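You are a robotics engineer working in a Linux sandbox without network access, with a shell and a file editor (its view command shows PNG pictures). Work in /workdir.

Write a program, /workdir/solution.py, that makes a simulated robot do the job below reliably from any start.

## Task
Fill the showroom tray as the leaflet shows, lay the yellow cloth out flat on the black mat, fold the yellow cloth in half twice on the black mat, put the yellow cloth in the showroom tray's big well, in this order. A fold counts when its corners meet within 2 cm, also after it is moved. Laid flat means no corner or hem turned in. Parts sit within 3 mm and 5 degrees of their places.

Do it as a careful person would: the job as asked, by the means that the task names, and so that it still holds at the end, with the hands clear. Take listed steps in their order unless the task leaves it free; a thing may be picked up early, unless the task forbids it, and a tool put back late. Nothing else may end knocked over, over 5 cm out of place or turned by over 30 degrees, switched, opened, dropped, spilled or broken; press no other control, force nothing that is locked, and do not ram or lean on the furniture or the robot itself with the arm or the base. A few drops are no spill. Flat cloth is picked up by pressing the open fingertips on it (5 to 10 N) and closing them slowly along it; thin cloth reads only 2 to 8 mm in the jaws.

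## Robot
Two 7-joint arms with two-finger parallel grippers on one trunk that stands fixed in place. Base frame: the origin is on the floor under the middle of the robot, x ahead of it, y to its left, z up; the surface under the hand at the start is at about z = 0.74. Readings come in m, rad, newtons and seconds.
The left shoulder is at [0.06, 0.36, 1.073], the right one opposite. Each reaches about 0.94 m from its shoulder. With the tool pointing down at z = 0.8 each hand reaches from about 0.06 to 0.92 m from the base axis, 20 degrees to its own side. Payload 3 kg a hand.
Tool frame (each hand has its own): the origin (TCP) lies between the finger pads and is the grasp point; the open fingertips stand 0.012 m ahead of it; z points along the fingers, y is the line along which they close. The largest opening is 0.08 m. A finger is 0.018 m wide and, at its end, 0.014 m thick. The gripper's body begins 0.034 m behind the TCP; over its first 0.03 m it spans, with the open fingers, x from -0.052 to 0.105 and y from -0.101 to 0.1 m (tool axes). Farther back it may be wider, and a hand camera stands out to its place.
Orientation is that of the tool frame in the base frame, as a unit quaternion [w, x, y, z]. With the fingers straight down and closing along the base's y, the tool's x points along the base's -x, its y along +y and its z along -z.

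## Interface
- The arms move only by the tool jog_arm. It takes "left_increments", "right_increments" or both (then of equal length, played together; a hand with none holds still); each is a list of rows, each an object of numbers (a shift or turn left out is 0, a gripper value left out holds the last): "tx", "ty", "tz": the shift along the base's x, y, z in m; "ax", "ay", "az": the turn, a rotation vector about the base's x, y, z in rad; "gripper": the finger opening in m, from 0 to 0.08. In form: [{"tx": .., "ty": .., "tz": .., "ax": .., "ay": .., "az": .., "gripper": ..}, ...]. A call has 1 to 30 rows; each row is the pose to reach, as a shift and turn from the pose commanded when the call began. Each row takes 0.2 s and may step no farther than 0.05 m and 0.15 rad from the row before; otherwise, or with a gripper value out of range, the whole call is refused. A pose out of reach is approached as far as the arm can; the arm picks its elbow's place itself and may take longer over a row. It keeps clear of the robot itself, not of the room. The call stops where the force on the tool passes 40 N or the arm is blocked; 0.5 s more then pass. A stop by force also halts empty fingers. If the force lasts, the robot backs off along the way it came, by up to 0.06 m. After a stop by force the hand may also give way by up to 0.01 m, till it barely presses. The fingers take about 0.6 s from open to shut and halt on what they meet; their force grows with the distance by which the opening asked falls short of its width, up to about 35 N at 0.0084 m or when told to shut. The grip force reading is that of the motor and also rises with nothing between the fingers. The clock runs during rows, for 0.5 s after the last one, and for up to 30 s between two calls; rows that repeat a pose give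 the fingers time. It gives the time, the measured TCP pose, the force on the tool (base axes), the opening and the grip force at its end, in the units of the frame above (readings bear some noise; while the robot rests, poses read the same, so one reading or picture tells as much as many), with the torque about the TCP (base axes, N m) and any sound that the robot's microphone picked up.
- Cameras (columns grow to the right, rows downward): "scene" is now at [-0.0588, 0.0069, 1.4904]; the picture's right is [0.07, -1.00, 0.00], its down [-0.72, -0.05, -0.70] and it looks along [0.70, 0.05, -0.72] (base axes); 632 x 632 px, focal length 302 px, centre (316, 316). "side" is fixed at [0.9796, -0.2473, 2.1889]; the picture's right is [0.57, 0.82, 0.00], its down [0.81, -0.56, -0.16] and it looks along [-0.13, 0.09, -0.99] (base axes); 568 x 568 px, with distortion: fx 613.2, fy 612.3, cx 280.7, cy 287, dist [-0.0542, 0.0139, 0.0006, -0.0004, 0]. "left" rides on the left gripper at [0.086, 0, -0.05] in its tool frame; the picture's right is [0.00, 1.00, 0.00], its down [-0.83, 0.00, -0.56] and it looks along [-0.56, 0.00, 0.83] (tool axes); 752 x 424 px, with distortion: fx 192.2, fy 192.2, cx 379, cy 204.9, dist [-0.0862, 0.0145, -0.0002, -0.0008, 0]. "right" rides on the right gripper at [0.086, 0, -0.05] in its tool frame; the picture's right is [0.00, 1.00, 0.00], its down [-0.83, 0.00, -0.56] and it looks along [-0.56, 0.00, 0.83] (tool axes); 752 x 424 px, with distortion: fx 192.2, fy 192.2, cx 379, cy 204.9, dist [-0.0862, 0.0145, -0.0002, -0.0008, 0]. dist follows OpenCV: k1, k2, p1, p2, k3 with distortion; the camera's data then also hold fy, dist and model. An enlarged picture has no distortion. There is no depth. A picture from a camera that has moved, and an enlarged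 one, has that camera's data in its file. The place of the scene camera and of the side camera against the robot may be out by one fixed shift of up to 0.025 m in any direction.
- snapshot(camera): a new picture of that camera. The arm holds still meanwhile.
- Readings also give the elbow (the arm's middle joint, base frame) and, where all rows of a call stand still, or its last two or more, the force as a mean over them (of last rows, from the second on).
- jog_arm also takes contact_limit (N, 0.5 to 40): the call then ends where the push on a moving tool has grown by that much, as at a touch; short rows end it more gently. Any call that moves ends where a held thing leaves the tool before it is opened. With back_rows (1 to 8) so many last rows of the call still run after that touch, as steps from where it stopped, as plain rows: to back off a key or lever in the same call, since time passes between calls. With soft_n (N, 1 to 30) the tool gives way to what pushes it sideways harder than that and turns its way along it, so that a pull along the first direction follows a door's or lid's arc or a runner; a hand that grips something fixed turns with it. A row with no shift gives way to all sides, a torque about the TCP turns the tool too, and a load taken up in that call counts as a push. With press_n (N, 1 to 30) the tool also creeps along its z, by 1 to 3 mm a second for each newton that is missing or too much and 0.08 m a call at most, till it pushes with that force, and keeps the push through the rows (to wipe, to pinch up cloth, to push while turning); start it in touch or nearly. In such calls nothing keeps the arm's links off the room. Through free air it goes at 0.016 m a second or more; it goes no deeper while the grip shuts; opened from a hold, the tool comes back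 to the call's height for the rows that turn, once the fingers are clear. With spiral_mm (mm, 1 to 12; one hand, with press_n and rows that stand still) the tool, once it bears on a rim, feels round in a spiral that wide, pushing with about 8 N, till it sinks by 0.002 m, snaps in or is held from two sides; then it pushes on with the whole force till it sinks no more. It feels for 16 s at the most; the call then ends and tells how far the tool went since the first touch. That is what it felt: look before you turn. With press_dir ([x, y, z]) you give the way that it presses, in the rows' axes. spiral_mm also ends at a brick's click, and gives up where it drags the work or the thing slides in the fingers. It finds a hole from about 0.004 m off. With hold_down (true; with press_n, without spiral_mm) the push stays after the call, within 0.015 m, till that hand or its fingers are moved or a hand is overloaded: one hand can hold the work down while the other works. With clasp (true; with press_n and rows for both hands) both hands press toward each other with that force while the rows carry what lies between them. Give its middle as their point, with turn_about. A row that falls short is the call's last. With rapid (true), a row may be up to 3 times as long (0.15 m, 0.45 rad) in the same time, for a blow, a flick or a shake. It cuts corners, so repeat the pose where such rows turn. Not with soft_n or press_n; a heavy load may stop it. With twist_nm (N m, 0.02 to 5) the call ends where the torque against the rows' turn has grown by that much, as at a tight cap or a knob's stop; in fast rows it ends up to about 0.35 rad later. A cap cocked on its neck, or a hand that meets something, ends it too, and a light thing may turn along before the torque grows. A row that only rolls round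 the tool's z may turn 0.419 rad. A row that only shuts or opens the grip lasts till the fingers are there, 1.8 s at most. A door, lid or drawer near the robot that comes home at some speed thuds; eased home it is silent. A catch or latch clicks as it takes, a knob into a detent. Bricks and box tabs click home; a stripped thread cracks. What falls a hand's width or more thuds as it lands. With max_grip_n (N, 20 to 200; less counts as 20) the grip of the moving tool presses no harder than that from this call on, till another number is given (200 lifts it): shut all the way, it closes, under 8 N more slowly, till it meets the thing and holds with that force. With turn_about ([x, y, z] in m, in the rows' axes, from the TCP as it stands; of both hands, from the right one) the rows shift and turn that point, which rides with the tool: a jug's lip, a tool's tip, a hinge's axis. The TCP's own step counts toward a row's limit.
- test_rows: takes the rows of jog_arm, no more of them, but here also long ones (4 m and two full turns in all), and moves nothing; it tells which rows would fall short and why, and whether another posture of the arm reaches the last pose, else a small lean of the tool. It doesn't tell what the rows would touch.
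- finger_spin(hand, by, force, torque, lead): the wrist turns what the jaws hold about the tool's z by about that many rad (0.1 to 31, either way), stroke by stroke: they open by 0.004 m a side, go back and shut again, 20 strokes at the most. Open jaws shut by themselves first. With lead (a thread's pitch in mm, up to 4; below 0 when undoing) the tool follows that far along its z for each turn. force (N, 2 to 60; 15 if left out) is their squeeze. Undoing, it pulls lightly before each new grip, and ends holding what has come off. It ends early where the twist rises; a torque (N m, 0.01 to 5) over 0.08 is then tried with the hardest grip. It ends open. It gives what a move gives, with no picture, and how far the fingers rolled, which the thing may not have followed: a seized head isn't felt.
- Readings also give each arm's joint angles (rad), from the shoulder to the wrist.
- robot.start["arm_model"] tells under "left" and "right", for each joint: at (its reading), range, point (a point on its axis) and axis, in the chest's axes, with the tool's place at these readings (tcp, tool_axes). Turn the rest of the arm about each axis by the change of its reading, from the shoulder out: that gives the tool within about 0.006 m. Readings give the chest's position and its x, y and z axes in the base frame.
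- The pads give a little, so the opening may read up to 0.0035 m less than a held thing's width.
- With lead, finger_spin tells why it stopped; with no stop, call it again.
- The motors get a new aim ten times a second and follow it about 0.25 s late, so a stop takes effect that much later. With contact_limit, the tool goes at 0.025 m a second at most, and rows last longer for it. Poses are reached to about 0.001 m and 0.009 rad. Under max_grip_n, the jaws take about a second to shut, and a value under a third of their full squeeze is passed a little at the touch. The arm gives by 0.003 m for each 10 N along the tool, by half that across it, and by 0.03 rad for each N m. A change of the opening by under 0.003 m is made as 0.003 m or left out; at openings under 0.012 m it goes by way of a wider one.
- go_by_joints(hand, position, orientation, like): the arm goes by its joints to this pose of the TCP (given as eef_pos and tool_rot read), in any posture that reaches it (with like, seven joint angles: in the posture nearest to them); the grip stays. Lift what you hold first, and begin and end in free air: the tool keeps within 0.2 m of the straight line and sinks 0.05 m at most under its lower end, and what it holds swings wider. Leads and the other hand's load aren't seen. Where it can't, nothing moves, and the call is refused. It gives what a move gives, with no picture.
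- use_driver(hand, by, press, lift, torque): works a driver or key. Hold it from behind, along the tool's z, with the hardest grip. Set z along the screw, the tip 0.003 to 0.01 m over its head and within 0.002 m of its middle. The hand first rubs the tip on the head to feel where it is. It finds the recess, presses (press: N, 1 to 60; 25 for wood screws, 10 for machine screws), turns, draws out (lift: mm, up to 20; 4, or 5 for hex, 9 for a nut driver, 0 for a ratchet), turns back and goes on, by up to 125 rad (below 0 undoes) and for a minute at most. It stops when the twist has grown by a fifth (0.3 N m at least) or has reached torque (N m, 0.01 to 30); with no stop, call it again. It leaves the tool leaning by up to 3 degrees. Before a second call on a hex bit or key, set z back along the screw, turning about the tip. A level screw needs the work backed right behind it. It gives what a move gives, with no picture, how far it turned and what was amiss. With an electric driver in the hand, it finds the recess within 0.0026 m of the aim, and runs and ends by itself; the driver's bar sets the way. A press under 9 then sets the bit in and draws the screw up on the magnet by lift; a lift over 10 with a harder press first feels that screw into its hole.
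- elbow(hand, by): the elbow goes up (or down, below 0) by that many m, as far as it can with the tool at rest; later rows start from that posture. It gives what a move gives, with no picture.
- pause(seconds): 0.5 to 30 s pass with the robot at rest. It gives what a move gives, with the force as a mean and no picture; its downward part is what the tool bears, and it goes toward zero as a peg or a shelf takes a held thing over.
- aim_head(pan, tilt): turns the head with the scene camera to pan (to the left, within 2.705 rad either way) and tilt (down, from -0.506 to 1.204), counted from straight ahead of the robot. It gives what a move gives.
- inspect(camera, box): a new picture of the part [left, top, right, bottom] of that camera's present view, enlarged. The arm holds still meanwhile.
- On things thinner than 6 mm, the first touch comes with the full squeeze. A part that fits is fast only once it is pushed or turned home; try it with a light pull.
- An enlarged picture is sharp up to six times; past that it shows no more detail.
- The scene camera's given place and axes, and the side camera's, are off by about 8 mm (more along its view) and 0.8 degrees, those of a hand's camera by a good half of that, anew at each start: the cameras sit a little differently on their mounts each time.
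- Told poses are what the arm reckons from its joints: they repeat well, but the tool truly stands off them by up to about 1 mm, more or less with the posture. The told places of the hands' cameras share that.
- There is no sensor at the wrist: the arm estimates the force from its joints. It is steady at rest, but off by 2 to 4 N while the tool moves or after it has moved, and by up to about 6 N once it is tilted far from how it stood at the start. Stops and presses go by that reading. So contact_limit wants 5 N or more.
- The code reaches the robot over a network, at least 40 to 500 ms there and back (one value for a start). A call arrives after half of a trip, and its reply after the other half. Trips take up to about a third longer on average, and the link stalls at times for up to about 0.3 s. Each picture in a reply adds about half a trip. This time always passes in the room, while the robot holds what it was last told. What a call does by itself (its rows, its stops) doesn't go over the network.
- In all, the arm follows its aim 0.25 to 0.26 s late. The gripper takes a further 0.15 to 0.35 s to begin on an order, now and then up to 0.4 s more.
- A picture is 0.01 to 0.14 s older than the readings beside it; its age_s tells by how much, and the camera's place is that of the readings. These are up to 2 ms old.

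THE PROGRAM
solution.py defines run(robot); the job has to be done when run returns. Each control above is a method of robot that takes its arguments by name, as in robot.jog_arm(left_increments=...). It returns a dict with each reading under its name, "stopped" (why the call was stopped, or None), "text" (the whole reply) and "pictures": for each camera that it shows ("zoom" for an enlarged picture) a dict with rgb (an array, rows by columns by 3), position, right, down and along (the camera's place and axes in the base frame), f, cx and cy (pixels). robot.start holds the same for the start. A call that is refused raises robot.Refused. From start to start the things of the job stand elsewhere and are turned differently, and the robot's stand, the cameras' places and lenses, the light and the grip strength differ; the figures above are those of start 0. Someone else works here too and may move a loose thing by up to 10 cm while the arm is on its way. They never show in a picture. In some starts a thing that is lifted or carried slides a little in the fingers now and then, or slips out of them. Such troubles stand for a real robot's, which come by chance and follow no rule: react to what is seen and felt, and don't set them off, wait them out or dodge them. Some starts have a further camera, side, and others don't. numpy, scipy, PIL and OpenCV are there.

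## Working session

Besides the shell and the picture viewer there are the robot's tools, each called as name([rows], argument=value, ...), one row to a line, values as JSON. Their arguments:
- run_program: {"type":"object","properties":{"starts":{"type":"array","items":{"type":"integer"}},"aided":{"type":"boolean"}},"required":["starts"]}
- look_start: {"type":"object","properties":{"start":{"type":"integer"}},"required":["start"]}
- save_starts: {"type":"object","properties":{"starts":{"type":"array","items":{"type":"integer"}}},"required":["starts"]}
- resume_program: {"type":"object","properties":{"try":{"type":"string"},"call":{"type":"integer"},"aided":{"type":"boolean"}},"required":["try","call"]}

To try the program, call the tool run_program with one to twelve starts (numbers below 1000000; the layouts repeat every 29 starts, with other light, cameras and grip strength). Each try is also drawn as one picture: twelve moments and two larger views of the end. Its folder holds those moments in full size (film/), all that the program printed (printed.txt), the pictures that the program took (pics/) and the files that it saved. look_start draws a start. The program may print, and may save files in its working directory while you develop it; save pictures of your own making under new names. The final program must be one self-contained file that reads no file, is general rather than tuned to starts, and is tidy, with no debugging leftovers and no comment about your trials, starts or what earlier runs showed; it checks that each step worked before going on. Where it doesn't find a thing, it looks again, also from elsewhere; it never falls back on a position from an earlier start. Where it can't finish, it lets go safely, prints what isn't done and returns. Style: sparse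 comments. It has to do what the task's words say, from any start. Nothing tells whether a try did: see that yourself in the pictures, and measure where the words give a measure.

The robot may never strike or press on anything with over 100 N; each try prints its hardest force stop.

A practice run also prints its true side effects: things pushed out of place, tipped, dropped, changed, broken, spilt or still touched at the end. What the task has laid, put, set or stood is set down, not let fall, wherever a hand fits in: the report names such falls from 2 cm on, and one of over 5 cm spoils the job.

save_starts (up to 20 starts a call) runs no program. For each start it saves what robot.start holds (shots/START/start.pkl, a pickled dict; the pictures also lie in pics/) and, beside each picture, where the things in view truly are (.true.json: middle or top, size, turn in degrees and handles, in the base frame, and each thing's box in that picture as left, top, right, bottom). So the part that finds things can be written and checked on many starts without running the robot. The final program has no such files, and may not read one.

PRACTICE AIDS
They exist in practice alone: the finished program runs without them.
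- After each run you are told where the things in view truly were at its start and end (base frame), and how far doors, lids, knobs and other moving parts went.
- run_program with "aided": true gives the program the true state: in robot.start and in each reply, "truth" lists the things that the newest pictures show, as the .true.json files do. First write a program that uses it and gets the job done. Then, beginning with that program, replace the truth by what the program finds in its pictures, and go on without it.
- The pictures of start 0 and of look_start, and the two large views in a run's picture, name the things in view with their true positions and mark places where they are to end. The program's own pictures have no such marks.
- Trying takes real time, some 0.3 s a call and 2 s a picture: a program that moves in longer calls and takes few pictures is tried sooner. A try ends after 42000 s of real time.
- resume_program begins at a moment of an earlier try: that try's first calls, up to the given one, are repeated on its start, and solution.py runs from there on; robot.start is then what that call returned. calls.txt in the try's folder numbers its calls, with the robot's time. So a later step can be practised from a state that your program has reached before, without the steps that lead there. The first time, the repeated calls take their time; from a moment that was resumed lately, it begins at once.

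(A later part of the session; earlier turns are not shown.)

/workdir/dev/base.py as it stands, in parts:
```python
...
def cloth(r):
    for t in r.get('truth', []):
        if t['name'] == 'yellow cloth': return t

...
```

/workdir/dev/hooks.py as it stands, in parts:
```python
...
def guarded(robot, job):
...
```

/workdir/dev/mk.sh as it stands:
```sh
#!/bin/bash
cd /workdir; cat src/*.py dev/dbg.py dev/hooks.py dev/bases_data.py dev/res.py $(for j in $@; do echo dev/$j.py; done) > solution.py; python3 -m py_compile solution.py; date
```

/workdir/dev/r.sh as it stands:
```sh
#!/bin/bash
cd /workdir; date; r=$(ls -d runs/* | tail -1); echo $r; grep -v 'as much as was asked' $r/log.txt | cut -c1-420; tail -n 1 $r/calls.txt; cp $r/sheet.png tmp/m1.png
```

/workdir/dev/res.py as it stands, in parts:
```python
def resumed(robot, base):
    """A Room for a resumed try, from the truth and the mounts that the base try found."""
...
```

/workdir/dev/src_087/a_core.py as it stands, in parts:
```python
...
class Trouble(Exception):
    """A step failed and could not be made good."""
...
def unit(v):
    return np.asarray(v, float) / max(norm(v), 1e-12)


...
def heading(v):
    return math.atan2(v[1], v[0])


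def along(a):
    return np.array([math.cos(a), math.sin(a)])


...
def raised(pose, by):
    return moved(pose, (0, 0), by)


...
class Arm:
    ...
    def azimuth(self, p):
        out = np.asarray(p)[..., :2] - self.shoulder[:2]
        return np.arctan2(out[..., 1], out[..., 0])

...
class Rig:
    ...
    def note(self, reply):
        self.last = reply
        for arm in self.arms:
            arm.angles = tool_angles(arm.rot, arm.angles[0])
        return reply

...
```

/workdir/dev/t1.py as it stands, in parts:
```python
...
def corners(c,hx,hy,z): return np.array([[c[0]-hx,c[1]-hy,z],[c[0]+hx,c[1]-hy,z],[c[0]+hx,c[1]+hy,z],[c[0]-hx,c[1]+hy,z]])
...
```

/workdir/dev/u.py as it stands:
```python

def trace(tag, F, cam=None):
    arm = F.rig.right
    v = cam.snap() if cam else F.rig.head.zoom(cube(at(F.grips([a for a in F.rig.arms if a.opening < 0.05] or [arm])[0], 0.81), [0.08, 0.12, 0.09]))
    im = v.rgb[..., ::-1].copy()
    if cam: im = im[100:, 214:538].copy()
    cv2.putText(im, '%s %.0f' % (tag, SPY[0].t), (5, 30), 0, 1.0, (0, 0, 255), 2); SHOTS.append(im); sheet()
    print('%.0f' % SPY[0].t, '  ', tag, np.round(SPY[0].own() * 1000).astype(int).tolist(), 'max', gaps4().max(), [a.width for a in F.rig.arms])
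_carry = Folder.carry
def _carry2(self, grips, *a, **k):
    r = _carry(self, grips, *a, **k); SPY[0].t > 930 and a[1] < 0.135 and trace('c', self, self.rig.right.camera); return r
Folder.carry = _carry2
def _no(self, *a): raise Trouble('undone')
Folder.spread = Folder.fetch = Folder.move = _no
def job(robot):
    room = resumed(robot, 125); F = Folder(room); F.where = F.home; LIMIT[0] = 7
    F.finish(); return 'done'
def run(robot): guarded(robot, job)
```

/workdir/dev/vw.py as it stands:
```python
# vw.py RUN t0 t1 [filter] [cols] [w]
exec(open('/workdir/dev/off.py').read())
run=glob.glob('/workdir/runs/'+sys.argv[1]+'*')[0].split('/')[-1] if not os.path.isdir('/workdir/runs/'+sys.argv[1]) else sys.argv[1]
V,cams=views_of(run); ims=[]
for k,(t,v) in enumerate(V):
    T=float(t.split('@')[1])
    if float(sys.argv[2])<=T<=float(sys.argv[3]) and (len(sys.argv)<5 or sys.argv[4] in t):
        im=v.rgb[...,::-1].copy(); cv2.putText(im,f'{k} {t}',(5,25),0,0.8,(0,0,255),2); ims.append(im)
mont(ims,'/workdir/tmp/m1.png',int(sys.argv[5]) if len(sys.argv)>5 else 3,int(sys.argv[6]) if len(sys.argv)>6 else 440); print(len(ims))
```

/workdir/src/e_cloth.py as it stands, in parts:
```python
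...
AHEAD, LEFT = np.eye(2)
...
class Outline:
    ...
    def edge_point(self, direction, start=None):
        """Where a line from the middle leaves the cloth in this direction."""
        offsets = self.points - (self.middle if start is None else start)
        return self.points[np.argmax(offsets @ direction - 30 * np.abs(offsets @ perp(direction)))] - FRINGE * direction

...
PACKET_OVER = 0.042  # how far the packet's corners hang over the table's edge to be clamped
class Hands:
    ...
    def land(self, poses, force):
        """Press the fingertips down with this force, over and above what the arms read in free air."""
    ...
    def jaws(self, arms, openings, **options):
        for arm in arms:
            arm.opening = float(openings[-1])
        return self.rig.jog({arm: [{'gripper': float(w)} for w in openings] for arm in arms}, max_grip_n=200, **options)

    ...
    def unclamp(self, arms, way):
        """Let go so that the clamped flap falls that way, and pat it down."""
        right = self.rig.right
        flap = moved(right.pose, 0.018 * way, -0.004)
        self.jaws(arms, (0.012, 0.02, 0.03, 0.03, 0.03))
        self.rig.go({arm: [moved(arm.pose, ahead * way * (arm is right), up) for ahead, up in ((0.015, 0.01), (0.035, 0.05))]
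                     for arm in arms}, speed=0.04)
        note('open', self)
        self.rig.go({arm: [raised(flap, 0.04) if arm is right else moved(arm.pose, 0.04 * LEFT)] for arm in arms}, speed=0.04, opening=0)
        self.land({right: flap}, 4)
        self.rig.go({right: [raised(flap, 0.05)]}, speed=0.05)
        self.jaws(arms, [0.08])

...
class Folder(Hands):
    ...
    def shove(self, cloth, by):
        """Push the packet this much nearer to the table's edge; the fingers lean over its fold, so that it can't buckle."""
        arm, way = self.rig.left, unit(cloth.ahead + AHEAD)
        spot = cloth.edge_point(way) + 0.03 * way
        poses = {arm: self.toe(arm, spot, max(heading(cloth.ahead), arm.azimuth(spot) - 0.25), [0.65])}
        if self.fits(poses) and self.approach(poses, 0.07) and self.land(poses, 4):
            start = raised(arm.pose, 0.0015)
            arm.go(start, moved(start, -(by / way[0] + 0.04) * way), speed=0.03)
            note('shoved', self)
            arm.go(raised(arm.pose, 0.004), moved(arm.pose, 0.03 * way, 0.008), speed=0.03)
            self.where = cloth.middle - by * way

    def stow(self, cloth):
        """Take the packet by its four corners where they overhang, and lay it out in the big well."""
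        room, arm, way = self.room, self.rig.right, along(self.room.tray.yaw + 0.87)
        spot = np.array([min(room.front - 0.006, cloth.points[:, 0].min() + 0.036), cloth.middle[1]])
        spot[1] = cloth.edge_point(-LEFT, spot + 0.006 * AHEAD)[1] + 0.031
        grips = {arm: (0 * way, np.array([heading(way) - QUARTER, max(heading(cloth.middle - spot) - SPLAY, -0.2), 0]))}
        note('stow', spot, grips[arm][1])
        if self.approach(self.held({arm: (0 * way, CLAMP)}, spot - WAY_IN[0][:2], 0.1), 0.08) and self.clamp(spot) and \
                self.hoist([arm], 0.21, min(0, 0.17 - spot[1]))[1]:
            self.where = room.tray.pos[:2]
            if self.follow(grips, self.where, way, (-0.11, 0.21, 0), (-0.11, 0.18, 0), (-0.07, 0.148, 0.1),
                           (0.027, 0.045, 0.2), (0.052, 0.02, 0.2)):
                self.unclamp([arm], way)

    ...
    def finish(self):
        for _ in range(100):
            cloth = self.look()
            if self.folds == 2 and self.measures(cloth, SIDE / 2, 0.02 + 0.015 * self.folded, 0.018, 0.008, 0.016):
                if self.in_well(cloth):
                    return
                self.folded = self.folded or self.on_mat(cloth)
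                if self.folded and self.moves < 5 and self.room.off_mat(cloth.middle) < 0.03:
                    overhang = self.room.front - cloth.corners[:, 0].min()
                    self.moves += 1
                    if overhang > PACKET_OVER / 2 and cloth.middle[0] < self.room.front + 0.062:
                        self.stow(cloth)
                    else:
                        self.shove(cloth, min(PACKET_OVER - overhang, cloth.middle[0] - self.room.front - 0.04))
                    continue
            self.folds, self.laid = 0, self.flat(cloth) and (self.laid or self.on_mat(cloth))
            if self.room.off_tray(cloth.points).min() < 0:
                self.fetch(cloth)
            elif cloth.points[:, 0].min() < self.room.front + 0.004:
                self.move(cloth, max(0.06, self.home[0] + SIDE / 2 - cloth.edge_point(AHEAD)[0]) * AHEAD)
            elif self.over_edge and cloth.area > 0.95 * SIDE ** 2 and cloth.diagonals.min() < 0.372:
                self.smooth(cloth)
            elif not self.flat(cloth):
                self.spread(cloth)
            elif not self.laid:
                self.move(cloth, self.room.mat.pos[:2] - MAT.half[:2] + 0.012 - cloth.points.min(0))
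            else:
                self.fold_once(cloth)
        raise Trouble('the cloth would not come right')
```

```bash
cd /workdir && dev/r.sh; python3 dev/pick.py 094 150:905,945,1010; cp tmp/m1.png tmp/m2.png; python3 dev/vw.py 045_start103 362 372 / 2 450; python3 -c "
import cv2,numpy as np
a=cv2.imread('tmp/m1.png');b=cv2.imread('tmp/m2.png')[:,:900];cv2.imwrite('tmp/m1.png',np.vstack([b,a[:300,:900]]))"
```

```text
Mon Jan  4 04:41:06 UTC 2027
runs/094_start150
766 LOOK f0 105% at [702 257] sides [270 271 277 272] diag [382 389] dent 2 bulge 6 | open 0.98 gaps [271 269 267 271 387 376] top 0.757
766  > fold_once
    pinched 0.0018 0.0018 | 6:6.0/0.3,7.4/0.3
    corner [475. 114.] expected [475. 114.] [[482, 116, 725], [667, -81, 745], [674, -83, 743], [484, 112, 721]]
865  > fold_again [-0.061 -0.036] [ 0.707 -0.707]
    corner [624. 315.] expected [631. 306.] [[675, 168, 882], [579, 186, 743], [578, 187, 744], [678, 161, 882]]
    corner [578. 187.] expected [587. 178.] [[675, 168, 881], [579, 186, 743], [578, 187, 744], [678, 161, 881]]
881   turn -0.3400071844437754 [-0.0608 -0.0359]
917 LOOK f2 29% at [665 224] sides [140 143 138 138] diag [196 199] dent 2 bulge 7 | open 0.27 gaps [10  1  8  5 10  7] top 0.766 [[582, 185, 752], [579, 186, 743], [578, 187, 743], [580, 182, 749]]
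917  > shove
952 LOOK f2 26% at [555 250] sides [126 141 130 132] diag [179 194] dent 0 bulge 10 | open 0.25 gaps [17  4 13  5 16 14] top 0.762 [[474, 221, 715], [487, 223, 704], [484, 226, 703], [476, 219, 711]]
952  > stow
952   stow [0.504  0.2241] [-0.7008  0.1941  0.    ]
1018 LOOK f2 26% at [ 646 -279] sides [132 138 148 126] diag [190 194] dent 2 bulge 7 | open 0.26 gaps [54 31 22  5 25 51] top 0.772 [[696, -198, 749], [678, -243, 772], [685, -214, 765], [697, -199, 754]]
454 1018.5 s inspect
4
```

View /workdir/tmp/m1.png

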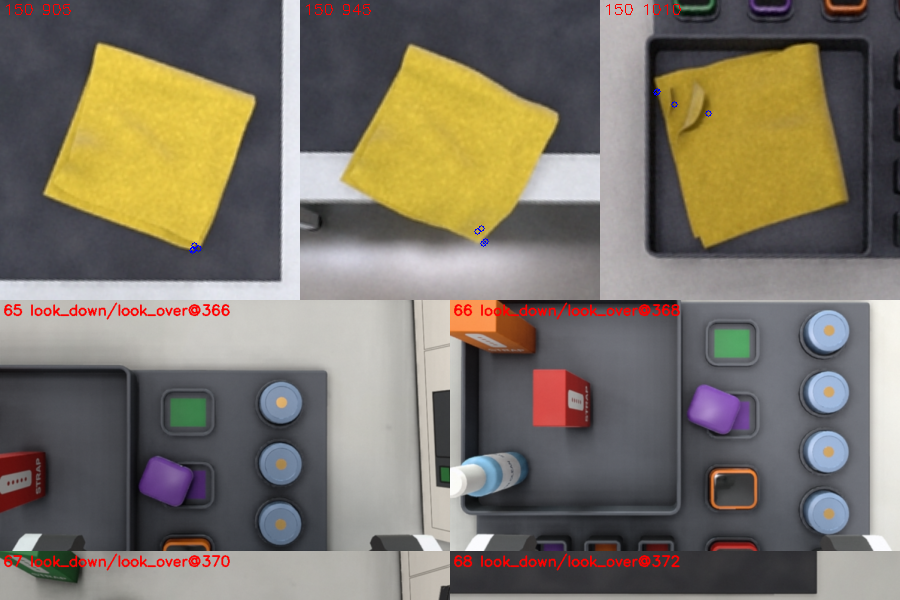

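```bash
cd /workdir && python3 - <<'EOF'
from dev.ed import sub
sub('src/e_cloth.py',
("-(by / way[0] + 0.04) * way", "-(by / way[0] + 0.032) * way"),
('''    def stow(self, cloth):
        """Take the packet by its four corners where they overhang, and lay it out in the big well."""
        room, arm, way = self.room, self.rig.right, along(self.room.tray.yaw + 0.87)
        spot = np.array([min(room.front - 0.006, cloth.points[:, 0].min() + 0.036), cloth.middle[1]])
        spot[1] = cloth.edge_point(-LEFT, spot + 0.006 * AHEAD)[1] + 0.031
''', '''    def loose_corner(self, cloth):
        """Where the packet's four corners would be if they didn't droop over the table's edge."""
        hem = cloth.edge_point(-LEFT, np.maximum(cloth.corners[0] + 0.015 * AHEAD, (self.room.front + 0.004, -1)))
        way = unit(hem - cloth.corners[1] - 0.1 * unit(cloth.corners[2] - cloth.corners[3]))
        return hem + way * ((cloth.corners[3] - hem) @ way)

    def stow(self, cloth, corner):
        """Take the packet by its four corners where they overhang, and lay it out in the big well."""
        room, arm, way = self.room, self.rig.right, along(self.room.tray.yaw + 0.72)
        spot = np.minimum(corner + 0.036 * unit(cloth.corners[2] - corner), (room.front - 0.006, 1))
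'''),
('''                    overhang = self.room.front - cloth.corners[:, 0].min()
''', '''                    corner = self.loose_corner(cloth)
                    short = min(PACKET_OVER + corner[0], cloth.middle[0] - 0.04) - self.room.front
'''),
("if overhang > PACKET_OVER / 2 and cloth.middle[0] < self.room.front + 0.062:\n                        self.stow(cloth)", "if short < 0.01:\n                        self.stow(cloth, corner)"),
("self.shove(cloth, min(PACKET_OVER - overhang, cloth.middle[0] - self.room.front - 0.04))", "self.shove(cloth, short)"),
("        self.land({right: flap}, 4)\n", "        self.land({right: flap}, 4)\n        note('open', self)\n"),
("        self.jaws(arms, (0.012, 0.02, 0.03, 0.03, 0.03))\n", "        self.jaws(arms, (0.012, 0.02, 0.03, 0.03, 0.03))\n        note('open', self)\n"),
("raised(flap, 0.04) if arm", "raised(flap, 0.054) if arm"),
)
EOF
head -8 dev/u.py > dev/tr.py; cat > dev/v.py <<'EOF'

def _no(self, *a): raise Trouble('undone')
Folder.spread = Folder.fetch = Folder.move = _no
def job(robot):
    room = resumed(robot, 164); F = Folder(room); F.where = np.array([0.664, 0.109]); F.folds = 2
    F.finish(); return 'done'
def run(robot): guarded(robot, job)
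EOF
dev/mk.sh m_cloth tr v
```

```text
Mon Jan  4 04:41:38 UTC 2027
```

resume_program(try="088_start164", call=499, aided=true)

```text
start 164: the program ran to its end; ended at 1161 s after 62 calls; force stops 0; side effects: none; picture: runs/095_start164/film.png
truly, at the start (base frame, m): small cleaner bottle middle [0.609, -0.029, 0.78], turned 157.0 degrees; round watch charger middle [0.826, -0.169, 0.746], turned 31.0 degrees; green watch head middle [0.708, -0.24, 0.745], turned -86.0 degrees; green strap pack middle [0.754, -0.155, 0.772], turned -38.0 degrees; round watch charger middle [0.689, -0.085, 0.746], turned -61.0 degrees; purple watch head middle [0.626, -0.103, 0.745], turned -92.0 degrees; purple strap pack middle [0.689, -0.153, 0.772], turned 107.0 degrees; round watch charger middle [0.552, -0.104, 0.746], turned 155.0 degrees; orange watch head middle [0.571, -0.171, 0.745], turned -92.0 degrees; orange strap pack middle [0.873, -0.111, 0.772], turned -171.0 degrees; round watch charger middle [0.816, -0.237, 0.746], turned 160.0 degrees; red watch head middle [0.648, -0.214, 0.745], turned 173.0 degrees; red strap pack middle [0.802, -0.061, 0.772], turned -152.0 degrees; yellow cloth middle [0.71, 0.222, 0.761], its own corners [[0.738, 0.298, 0.743], [0.691, 0.224, 0.743], [0.661, 0.117, 0.743], [0.657, 0.27, 0.743]], 27% lying open; black mat top [0.73, 0.19, 0.742], turned -90.0 degrees; showroom tray's big well top [0.638, -0.385, 0.748], turned -90.0 degrees
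truly, at the end (base frame, m): small cleaner bottle middle [0.847, -0.526, 0.788], turned 157.0 degrees; round watch charger middle [0.848, -0.475, 0.754], turned -133.0 degrees; green watch head middle [0.771, -0.331, 0.753], turned -90.0 degrees; green strap pack middle [0.573, -0.52, 0.78], turned -91.0 degrees; round watch charger middle [0.847, -0.425, 0.754], turned -60.0 degrees; purple watch head middle [0.77, -0.394, 0.753], turned -90.0 degrees; purple strap pack middle [0.619, -0.52, 0.78], turned 90.0 degrees; round watch charger middle [0.848, -0.376, 0.754], turned 124.0 degrees; orange watch head middle [0.769, -0.456, 0.753], turned -90.0 degrees; orange strap pack middle [0.662, -0.52, 0.78], turned 90.0 degrees; round watch charger middle [0.848, -0.324, 0.754], turned -170.0 degrees; red watch head middle [0.77, -0.518, 0.753], turned -91.0 degrees; red strap pack middle [0.706, -0.52, 0.78], turned 90.0 degrees; yellow cloth middle [0.558, 0.118, 0.746], its own corners [[0.489, 0.065, 0.748], [0.494, 0.064, 0.745], [0.492, 0.062, 0.74], [0.494, 0.06, 0.736]], 25% lying open; black mat top [0.73, 0.19, 0.742], turned -90.0 degrees; showroom tray's big well top [0.638, -0.385, 0.748], turned -90.0 degrees
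Trouble('undone')
```

```bash
cd /workdir && dev/r.sh
```

```text
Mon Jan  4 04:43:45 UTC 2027
runs/095_start164
1045 LOOK f2 28% at [664 109] sides [137 144 138 138] diag [195 199] dent 1 bulge 6 | open 0.27 gaps [13  6  7 25 18 12] top 0.772 [[588, 77, 764], [586, 71, 753], [582, 68, 750], [580, 67, 743]]
1045  > shove
1059    shoved [[499, 75, 751], [504, 72, 747], [502, 69, 742], [503, 68, 740]] max 14 [0.0701, 0.0298]
1066 LOOK f2 27% at [576 120] sides [123 140 129 137] diag [184 190] dent 2 bulge 10 | open 0.25 gaps [ 8  7  3 15 12  9] top 0.77 [[499, 75, 753], [505, 72, 748], [502, 70, 742], [502, 68, 740]]
1066  > shove
1078    shoved [[490, 71, 751], [496, 68, 745], [495, 66, 740], [496, 64, 737]] max 17 [0.0701, 0.0298]
1088 LOOK f2 27% at [565 119] sides [129 137 130 133] diag [182 191] dent 1 bulge 9 | open 0.24 gaps [ 6  6  4 14  9 10] top 0.77 [[491, 69, 749], [496, 67, 746], [494, 65, 741], [495, 64, 737]]
1088  > shove
1100    shoved [[488, 69, 750], [494, 66, 745], [493, 64, 739], [494, 62, 736]] max 17 [0.0701, 0.0298]
1110 LOOK f2 27% at [563 119] sides [128 138 132 135] diag [183 193] dent 0 bulge 9 | open 0.24 gaps [ 6  6  4 14  9 10] top 0.77 [[490, 68, 749], [495, 66, 746], [493, 64, 741], [494, 63, 737]]
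1110  > shove
1122    shoved [[488, 67, 749], [494, 65, 745], [493, 63, 739], [494, 61, 736]] max 16 [0.0698, 0.0298]
1134 LOOK f2 27% at [561 119] sides [127 141 129 136] diag [183 194] dent 0 bulge 10 | open 0.25 gaps [ 6  6  6 14  9 11] top 0.77 [[489, 67, 748], [494, 65, 746], [492, 63, 741], [494, 61, 736]]
1134  > shove
1148    shoved [[487, 66, 747], [493, 64, 744], [492, 62, 739], [494, 60, 735]] max 15 [0.0698, 0.0298]
1160 LOOK f2 27% at [560 119] sides [128 141 131 135] diag [184 194] dent 1 bulge 10 | open 0.25 gaps [ 6  6  5 14  9 10] top 0.77 [[489, 65, 748], [494, 64, 745], [492, 62, 740], [494, 60, 736]]
Traceback (most recent call last):
  File "solution.py", line 2388, in guarded
    end = job(robot)
  File "solution.py", line 2485, in job
    F.finish(); return 'done'
    ~~~~~~~~^^
  File "solution.py", line 2262, in finish
    self.move(cloth, max(0.06, self.home[0] + SIDE / 2 - cloth.edge_point(AHEAD)[0]) * AHEAD)
    ~~~~~~~~~^^^^^^^^^^^^^^^^^^^^^^^^^^^^^^^^^^^^^^^^^^^^^^^^^^^^^^^^^^^^^^^^^^^^^^^^^^^^^^^^
  File "solution.py", line 2481, in _no
    def _no(self, *a): raise Trouble('undone')
                       ^^^^^^^^^^^^^^^^^^^^^^^
<run_path>.Trouble: undone
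561 1160.7 s inspect
```

View /workdir/tmp/m1.png

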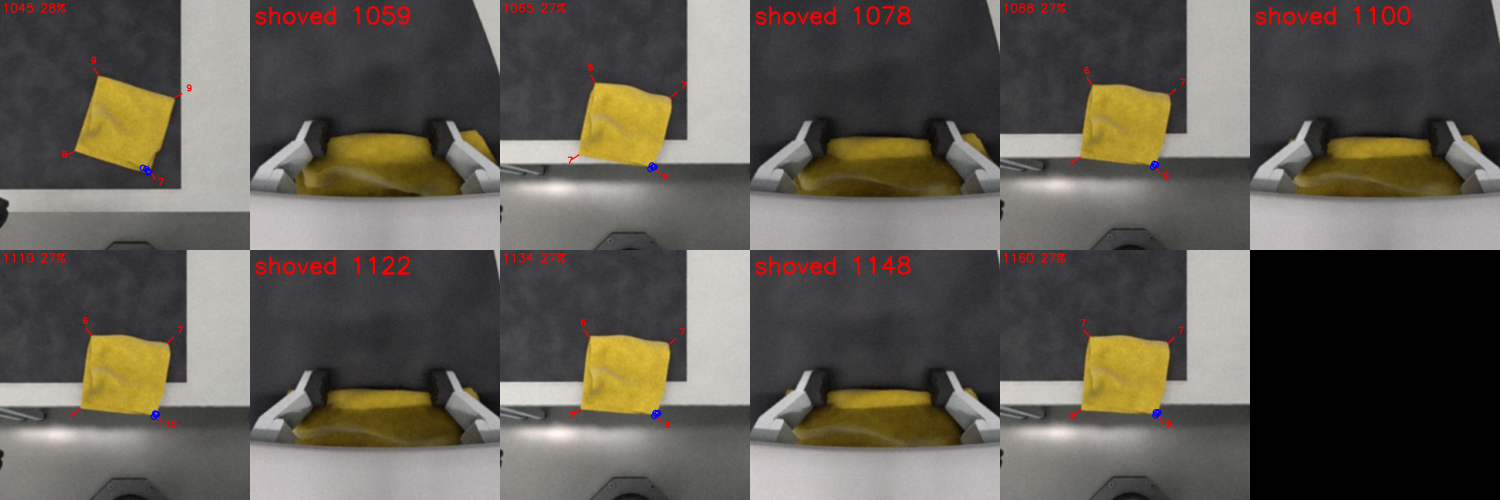

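```bash
cd /workdir && python3 - <<'EOF'
from dev.ed import sub
sub('src/e_cloth.py',
("spot = cloth.edge_point(way) + 0.03 * way", "spot = cloth.edge_point(way, cloth.middle - 0.01 * LEFT) + 0.03 * way"),
("max(heading(cloth.ahead), arm.azimuth(spot) - 0.25)", "max(-0.4, arm.azimuth(spot) - 0.25)"),
("self.shove(cloth, short)", "self.shove(cloth, short + 0.012 * (self.moves > 1))"),
("-(by / way[0] + 0.032) * way", "-(by / way[0] + 0.034) * way"),
)
EOF
dev/mk.sh m_cloth tr v
```

```text
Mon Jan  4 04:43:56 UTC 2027
```

resume_program(try="088_start164", call=499, aided=true)

```text
start 164: the program ran to its end; ended at 1158 s after 55 calls; force stops 0; side effects: none; picture: runs/096_start164/film.png
truly, at the start (base frame, m): small cleaner bottle middle [0.609, -0.029, 0.78], turned 157.0 degrees; round watch charger middle [0.826, -0.169, 0.746], turned 31.0 degrees; green watch head middle [0.708, -0.24, 0.745], turned -86.0 degrees; green strap pack middle [0.754, -0.155, 0.772], turned -38.0 degrees; round watch charger middle [0.689, -0.085, 0.746], turned -61.0 degrees; purple watch head middle [0.626, -0.103, 0.745], turned -92.0 degrees; purple strap pack middle [0.689, -0.153, 0.772], turned 107.0 degrees; round watch charger middle [0.552, -0.104, 0.746], turned 155.0 degrees; orange watch head middle [0.571, -0.171, 0.745], turned -92.0 degrees; orange strap pack middle [0.873, -0.111, 0.772], turned -171.0 degrees; round watch charger middle [0.816, -0.237, 0.746], turned 160.0 degrees; red watch head middle [0.648, -0.214, 0.745], turned 173.0 degrees; red strap pack middle [0.802, -0.061, 0.772], turned -152.0 degrees; yellow cloth middle [0.71, 0.222, 0.761], its own corners [[0.738, 0.298, 0.743], [0.691, 0.224, 0.743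], [0.661, 0.117, 0.743], [0.657, 0.27, 0.743]], 27% lying open; black mat top [0.73, 0.19, 0.742], turned -90.0 degrees; showroom tray's big well top [0.638, -0.385, 0.748], turned -90.0 degrees
truly, at the end (base frame, m): small cleaner bottle middle [0.847, -0.526, 0.788], turned 157.0 degrees; round watch charger middle [0.848, -0.475, 0.754], turned -133.0 degrees; green watch head middle [0.771, -0.331, 0.753], turned -90.0 degrees; green strap pack middle [0.573, -0.52, 0.78], turned -91.0 degrees; round watch charger middle [0.847, -0.425, 0.754], turned -60.0 degrees; purple watch head middle [0.77, -0.394, 0.753], turned -90.0 degrees; purple strap pack middle [0.619, -0.52, 0.78], turned 90.0 degrees; round watch charger middle [0.848, -0.376, 0.754], turned 124.0 degrees; orange watch head middle [0.769, -0.456, 0.753], turned -90.0 degrees; orange strap pack middle [0.662, -0.52, 0.78], turned 90.0 degrees; round watch charger middle [0.848, -0.324, 0.754], turned -170.0 degrees; red watch head middle [0.77, -0.518, 0.753], turned -91.0 degrees; red strap pack middle [0.706, -0.52, 0.78], turned 90.0 degrees; yellow cloth middle [0.646, -0.392, 0.752], its own corners [[0.709, -0.325, 0.749], [0.709, -0.327, 0.75], [0.706, -0.327, 0.754], [0.705, -0.332, 0.757]], 25% lying open; black mat top [0.73, 0.19, 0.742], turned -90.0 degrees; showroom tray's big well top [0.638, -0.385, 0.748], turned -90.0 degrees
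done
```

```bash
cd /workdir && dev/r.sh
```

```text
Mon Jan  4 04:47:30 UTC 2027
runs/096_start164
1045 LOOK f2 28% at [664 109] sides [137 142 138 140] diag [195 199] dent 1 bulge 6 | open 0.27 gaps [13  6  7 25 18 12] top 0.772 [[588, 77, 764], [586, 71, 753], [582, 68, 750], [580, 67, 743]]
1045  > shove
1059    shoved [[495, 106, 750], [499, 101, 747], [496, 99, 742], [497, 97, 739]] max 14 [0.0701, 0.0298]
1066 LOOK f2 26% at [578 128] sides [128 138 126 137] diag [182 193] dent 0 bulge 8 | open 0.25 gaps [ 5  7  6 15  9 12] top 0.77 [[495, 106, 751], [498, 102, 749], [494, 100, 744], [495, 97, 739]]
1066  > shove
1078    shoved [[474, 111, 736], [480, 107, 731], [478, 106, 725], [486, 103, 718]] max 23 [0.0701, 0.0298]
1086 LOOK f2 26% at [559 131] sides [128 140 123 129] diag [178 189] dent 0 bulge 9 | open 0.24 gaps [ 7  7 14 25 13 19] top 0.768 [[474, 110, 738], [478, 107, 733], [476, 106, 726], [485, 104, 716]]
1086  > stow [0.468 0.102]
1086   stow [0.5016 0.1139] [-0.8508  0.0079  0.    ]
1102    open [[474, 110, 738], [478, 107, 733], [476, 106, 726], [485, 104, 716]] max 25 [0.08, 0.08]
1112    open [[473, 111, 747], [474, 108, 746], [474, 105, 746], [476, 103, 742]] max 10 [0.08, 0.0034]
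1137    open [[691, -339, 783], [694, -342, 785], [693, -342, 786], [693, -345, 786]] max 7 [0.08, 0.0298]
1140    open [[709, -325, 749], [709, -328, 750], [706, -327, 755], [705, -332, 759]] max 13 [0.08, 0.0298]
1148    open [[709, -325, 748], [709, -327, 749], [706, -327, 749], [706, -332, 750]] max 8 [0.08, 0.0]
1158 LOOK f2 26% at [ 647 -394] sides [136 137 138 113] diag [175 195] dent 1 bulge 10 | open 0.25 gaps [ 2  5  6 11  6  9] top 0.77 [[709, -325, 749], [709, -327, 750], [706, -327, 754], [705, -332, 757]]
554 1157.9 s inspect
```

View /workdir/tmp/m1.png

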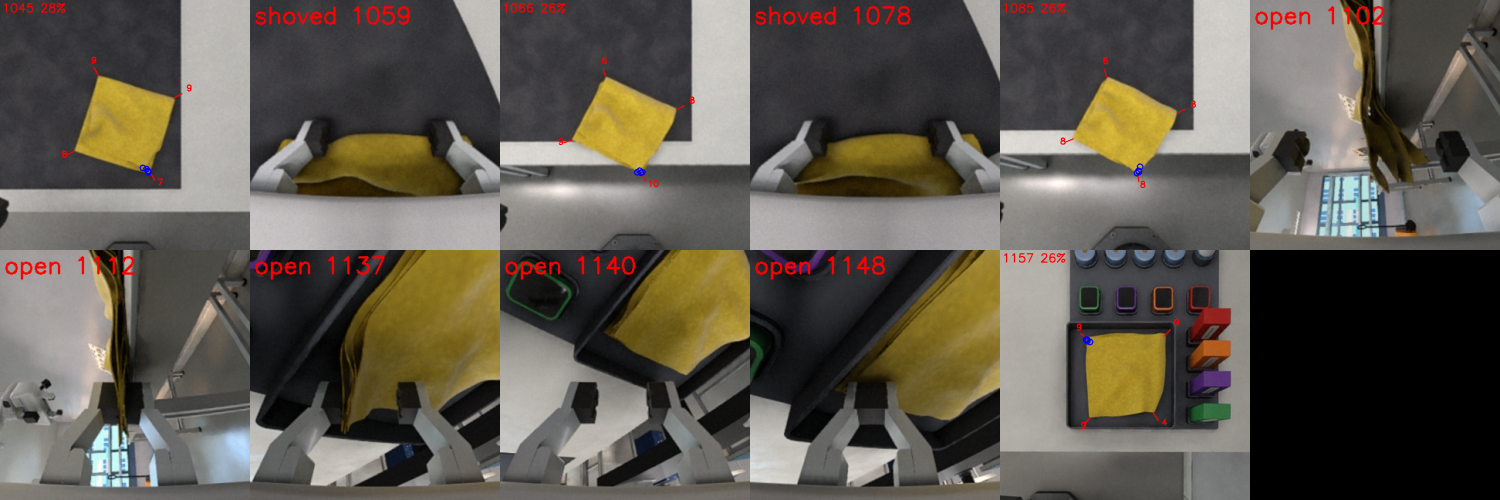

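```bash
cd /workdir && wc -l src/*.py dev/*.py dev/*.sh && cat dev/mk.sh && cat dev/k2.py && cat src/f_main.py
```

```text
   330 src/a_core.py
   464 src/b_see.py
   315 src/c_room.py
   504 src/d_tray.py
   658 src/e_cloth.py
    41 src/f_main.py
     6 dev/addbase.py
    69 dev/base.py
    12 dev/bases.py
     2 dev/bases_data.py
    30 dev/c1.py
     9 dev/c10.py
     8 dev/c11.py
    12 dev/c12.py
     7 dev/c13.py
     9 dev/c14.py
     8 dev/c15.py
    12 dev/c16.py
    15 dev/c17.py
    10 dev/c18.py
     8 dev/c19.py
    45 dev/c2.py
     7 dev/c20.py
    37 dev/c3.py
     8 dev/c4.py
    12 dev/c5.py
    33 dev/c6.py
    16 dev/c7.py
    13 dev/c8.py
     7 dev/c9.py
     4 dev/callat.py
   243 dev/cl.py
     7 dev/crop.py
    36 dev/dbg.py
    48 dev/e1.py
    26 dev/e10.py
    21 dev/e11.py
    34 dev/e2.py
    26 dev/e3.py
    28 dev/e4.py
    10 dev/e5.py
    24 dev/e6.py
    21 dev/e7.py
    30 dev/e8.py
    26 dev/e9.py
     8 dev/ed.py
    19 dev/ends.py
    15 dev/exp.py
    17 dev/heaps.py
    68 dev/hooks.py
    23 dev/ik.py
     4 dev/k1.py
    11 dev/k2.py
    15 dev/k3.py
    34 dev/m_cloth.py
    23 dev/m_fall.py
    11 dev/m_tray.py
    15 dev/mont.py
    32 dev/off.py
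    20 dev/own.py
    36 dev/pairs.py
    16 dev/pick.py
    23 dev/q.py
    12 dev/q2.py
    18 dev/reach.py
    19 dev/res.py
    18 dev/s.py
    12 dev/stag.py
    10 dev/summ.py
    50 dev/t1.py
    16 dev/t10.py
    24 dev/t11.py
    14 dev/t12.py
    14 dev/t13.py
    10 dev/t14.py
    12 dev/t15.py
    13 dev/t16.py
    23 dev/t17.py
    21 dev/t18.py
    44 dev/t19.py
    16 dev/t2.py
    13 dev/t20.py
    14 dev/t21.py
    10 dev/t22.py
    11 dev/t23.py
    33 dev/t3.py
    26 dev/t4.py
    30 dev/t5.py
    15 dev/t6.py
    25 dev/t7.py
    15 dev/t8.py
    11 dev/t9.py
     8 dev/tr.py
     7 dev/truth.py
    18 dev/u.py
    20 dev/u2.py
    29 dev/u3.py
     7 dev/u4.py
    15 dev/u5.py
    20 dev/u6.py
     7 dev/v.py
    13 dev/v1.py
     9 dev/vw.py
    20 dev/w.py
    26 dev/w_clamp.py
    20 dev/w_tow.py
    37 dev/x.py
    67 dev/y.py
     6 dev/z.py
     4 dev/b.sh
     4 dev/last.sh
     2 dev/mk.sh
     2 dev/r.sh
  4571 total
#!/bin/bash
cd /workdir; cat src/*.py dev/dbg.py dev/hooks.py dev/bases_data.py dev/res.py $(for j in $@; do echo dev/$j.py; done) > solution.py; python3 -m py_compile solution.py; date

def job(robot):
    rig = Rig(robot); room = Room(rig); fill_tray(room)
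    print('%.0f' % SPY[0].t, 'TRAY FILLED')
    pickle.dump(dict(start={k: robot.start[k] for k in ('arm_model', 'chest position')}, cams={c.name: (c.mount.tolist(), c.gain.tolist()) for c in (rig.head, rig.left.camera, rig.right.camera)},
                     well=room.tray.pos.tolist(), leaflet=[v.tolist() for v in room.leaflet]), open('base.pkl', 'wb'))
    F = Folder(room)
    try: F.finish()
    finally: print('front', room.front, 'mat', room.mat.pos)
    clear_hands(room); return 'done'
def run(robot): guarded(robot, job)


# ---------------------------------------------------------------- the job

def fill_tray(room):
    room.find_tray()
    room.find_leaflet()
    missing = room.survey(STOCK)
    if missing:
        raise Trouble('not all parts were found')
    room.calibrate()
    room.find_mat()
    Filler(room).fill()


def fold_cloth(room):
    Folder(room).finish()


def clear_hands(room):
    """Set down whatever is still held, and take both hands up and away."""
    for arm in room.rig.arms:
        if arm.opening == 0:
            arm.go(level(arm.pose, room.table + TIP), speed=0.025, contact_limit=7)
            arm.grip(min(arm.width + 0.012, 0.08))
        if arm.pos[2] < room.table + 0.15:
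            arm.go(level(arm.pose, room.table + 0.16), speed=0.1)
    for arm in room.rig.arms * bool(room.tray):
        room.park(arm)


def run(robot):
    room = Room(Rig(robot))
    left = ['fill the showroom tray', 'lay the cloth flat, fold it twice and put it in the big well']
    try:
        for step in (fill_tray, fold_cloth):
            step(room)
            left.pop(0)
    except (Trouble, robot.Refused) as trouble:
        print(f"Not done: {'; '.join(left)} ({trouble})")
    clear_hands(room)
```

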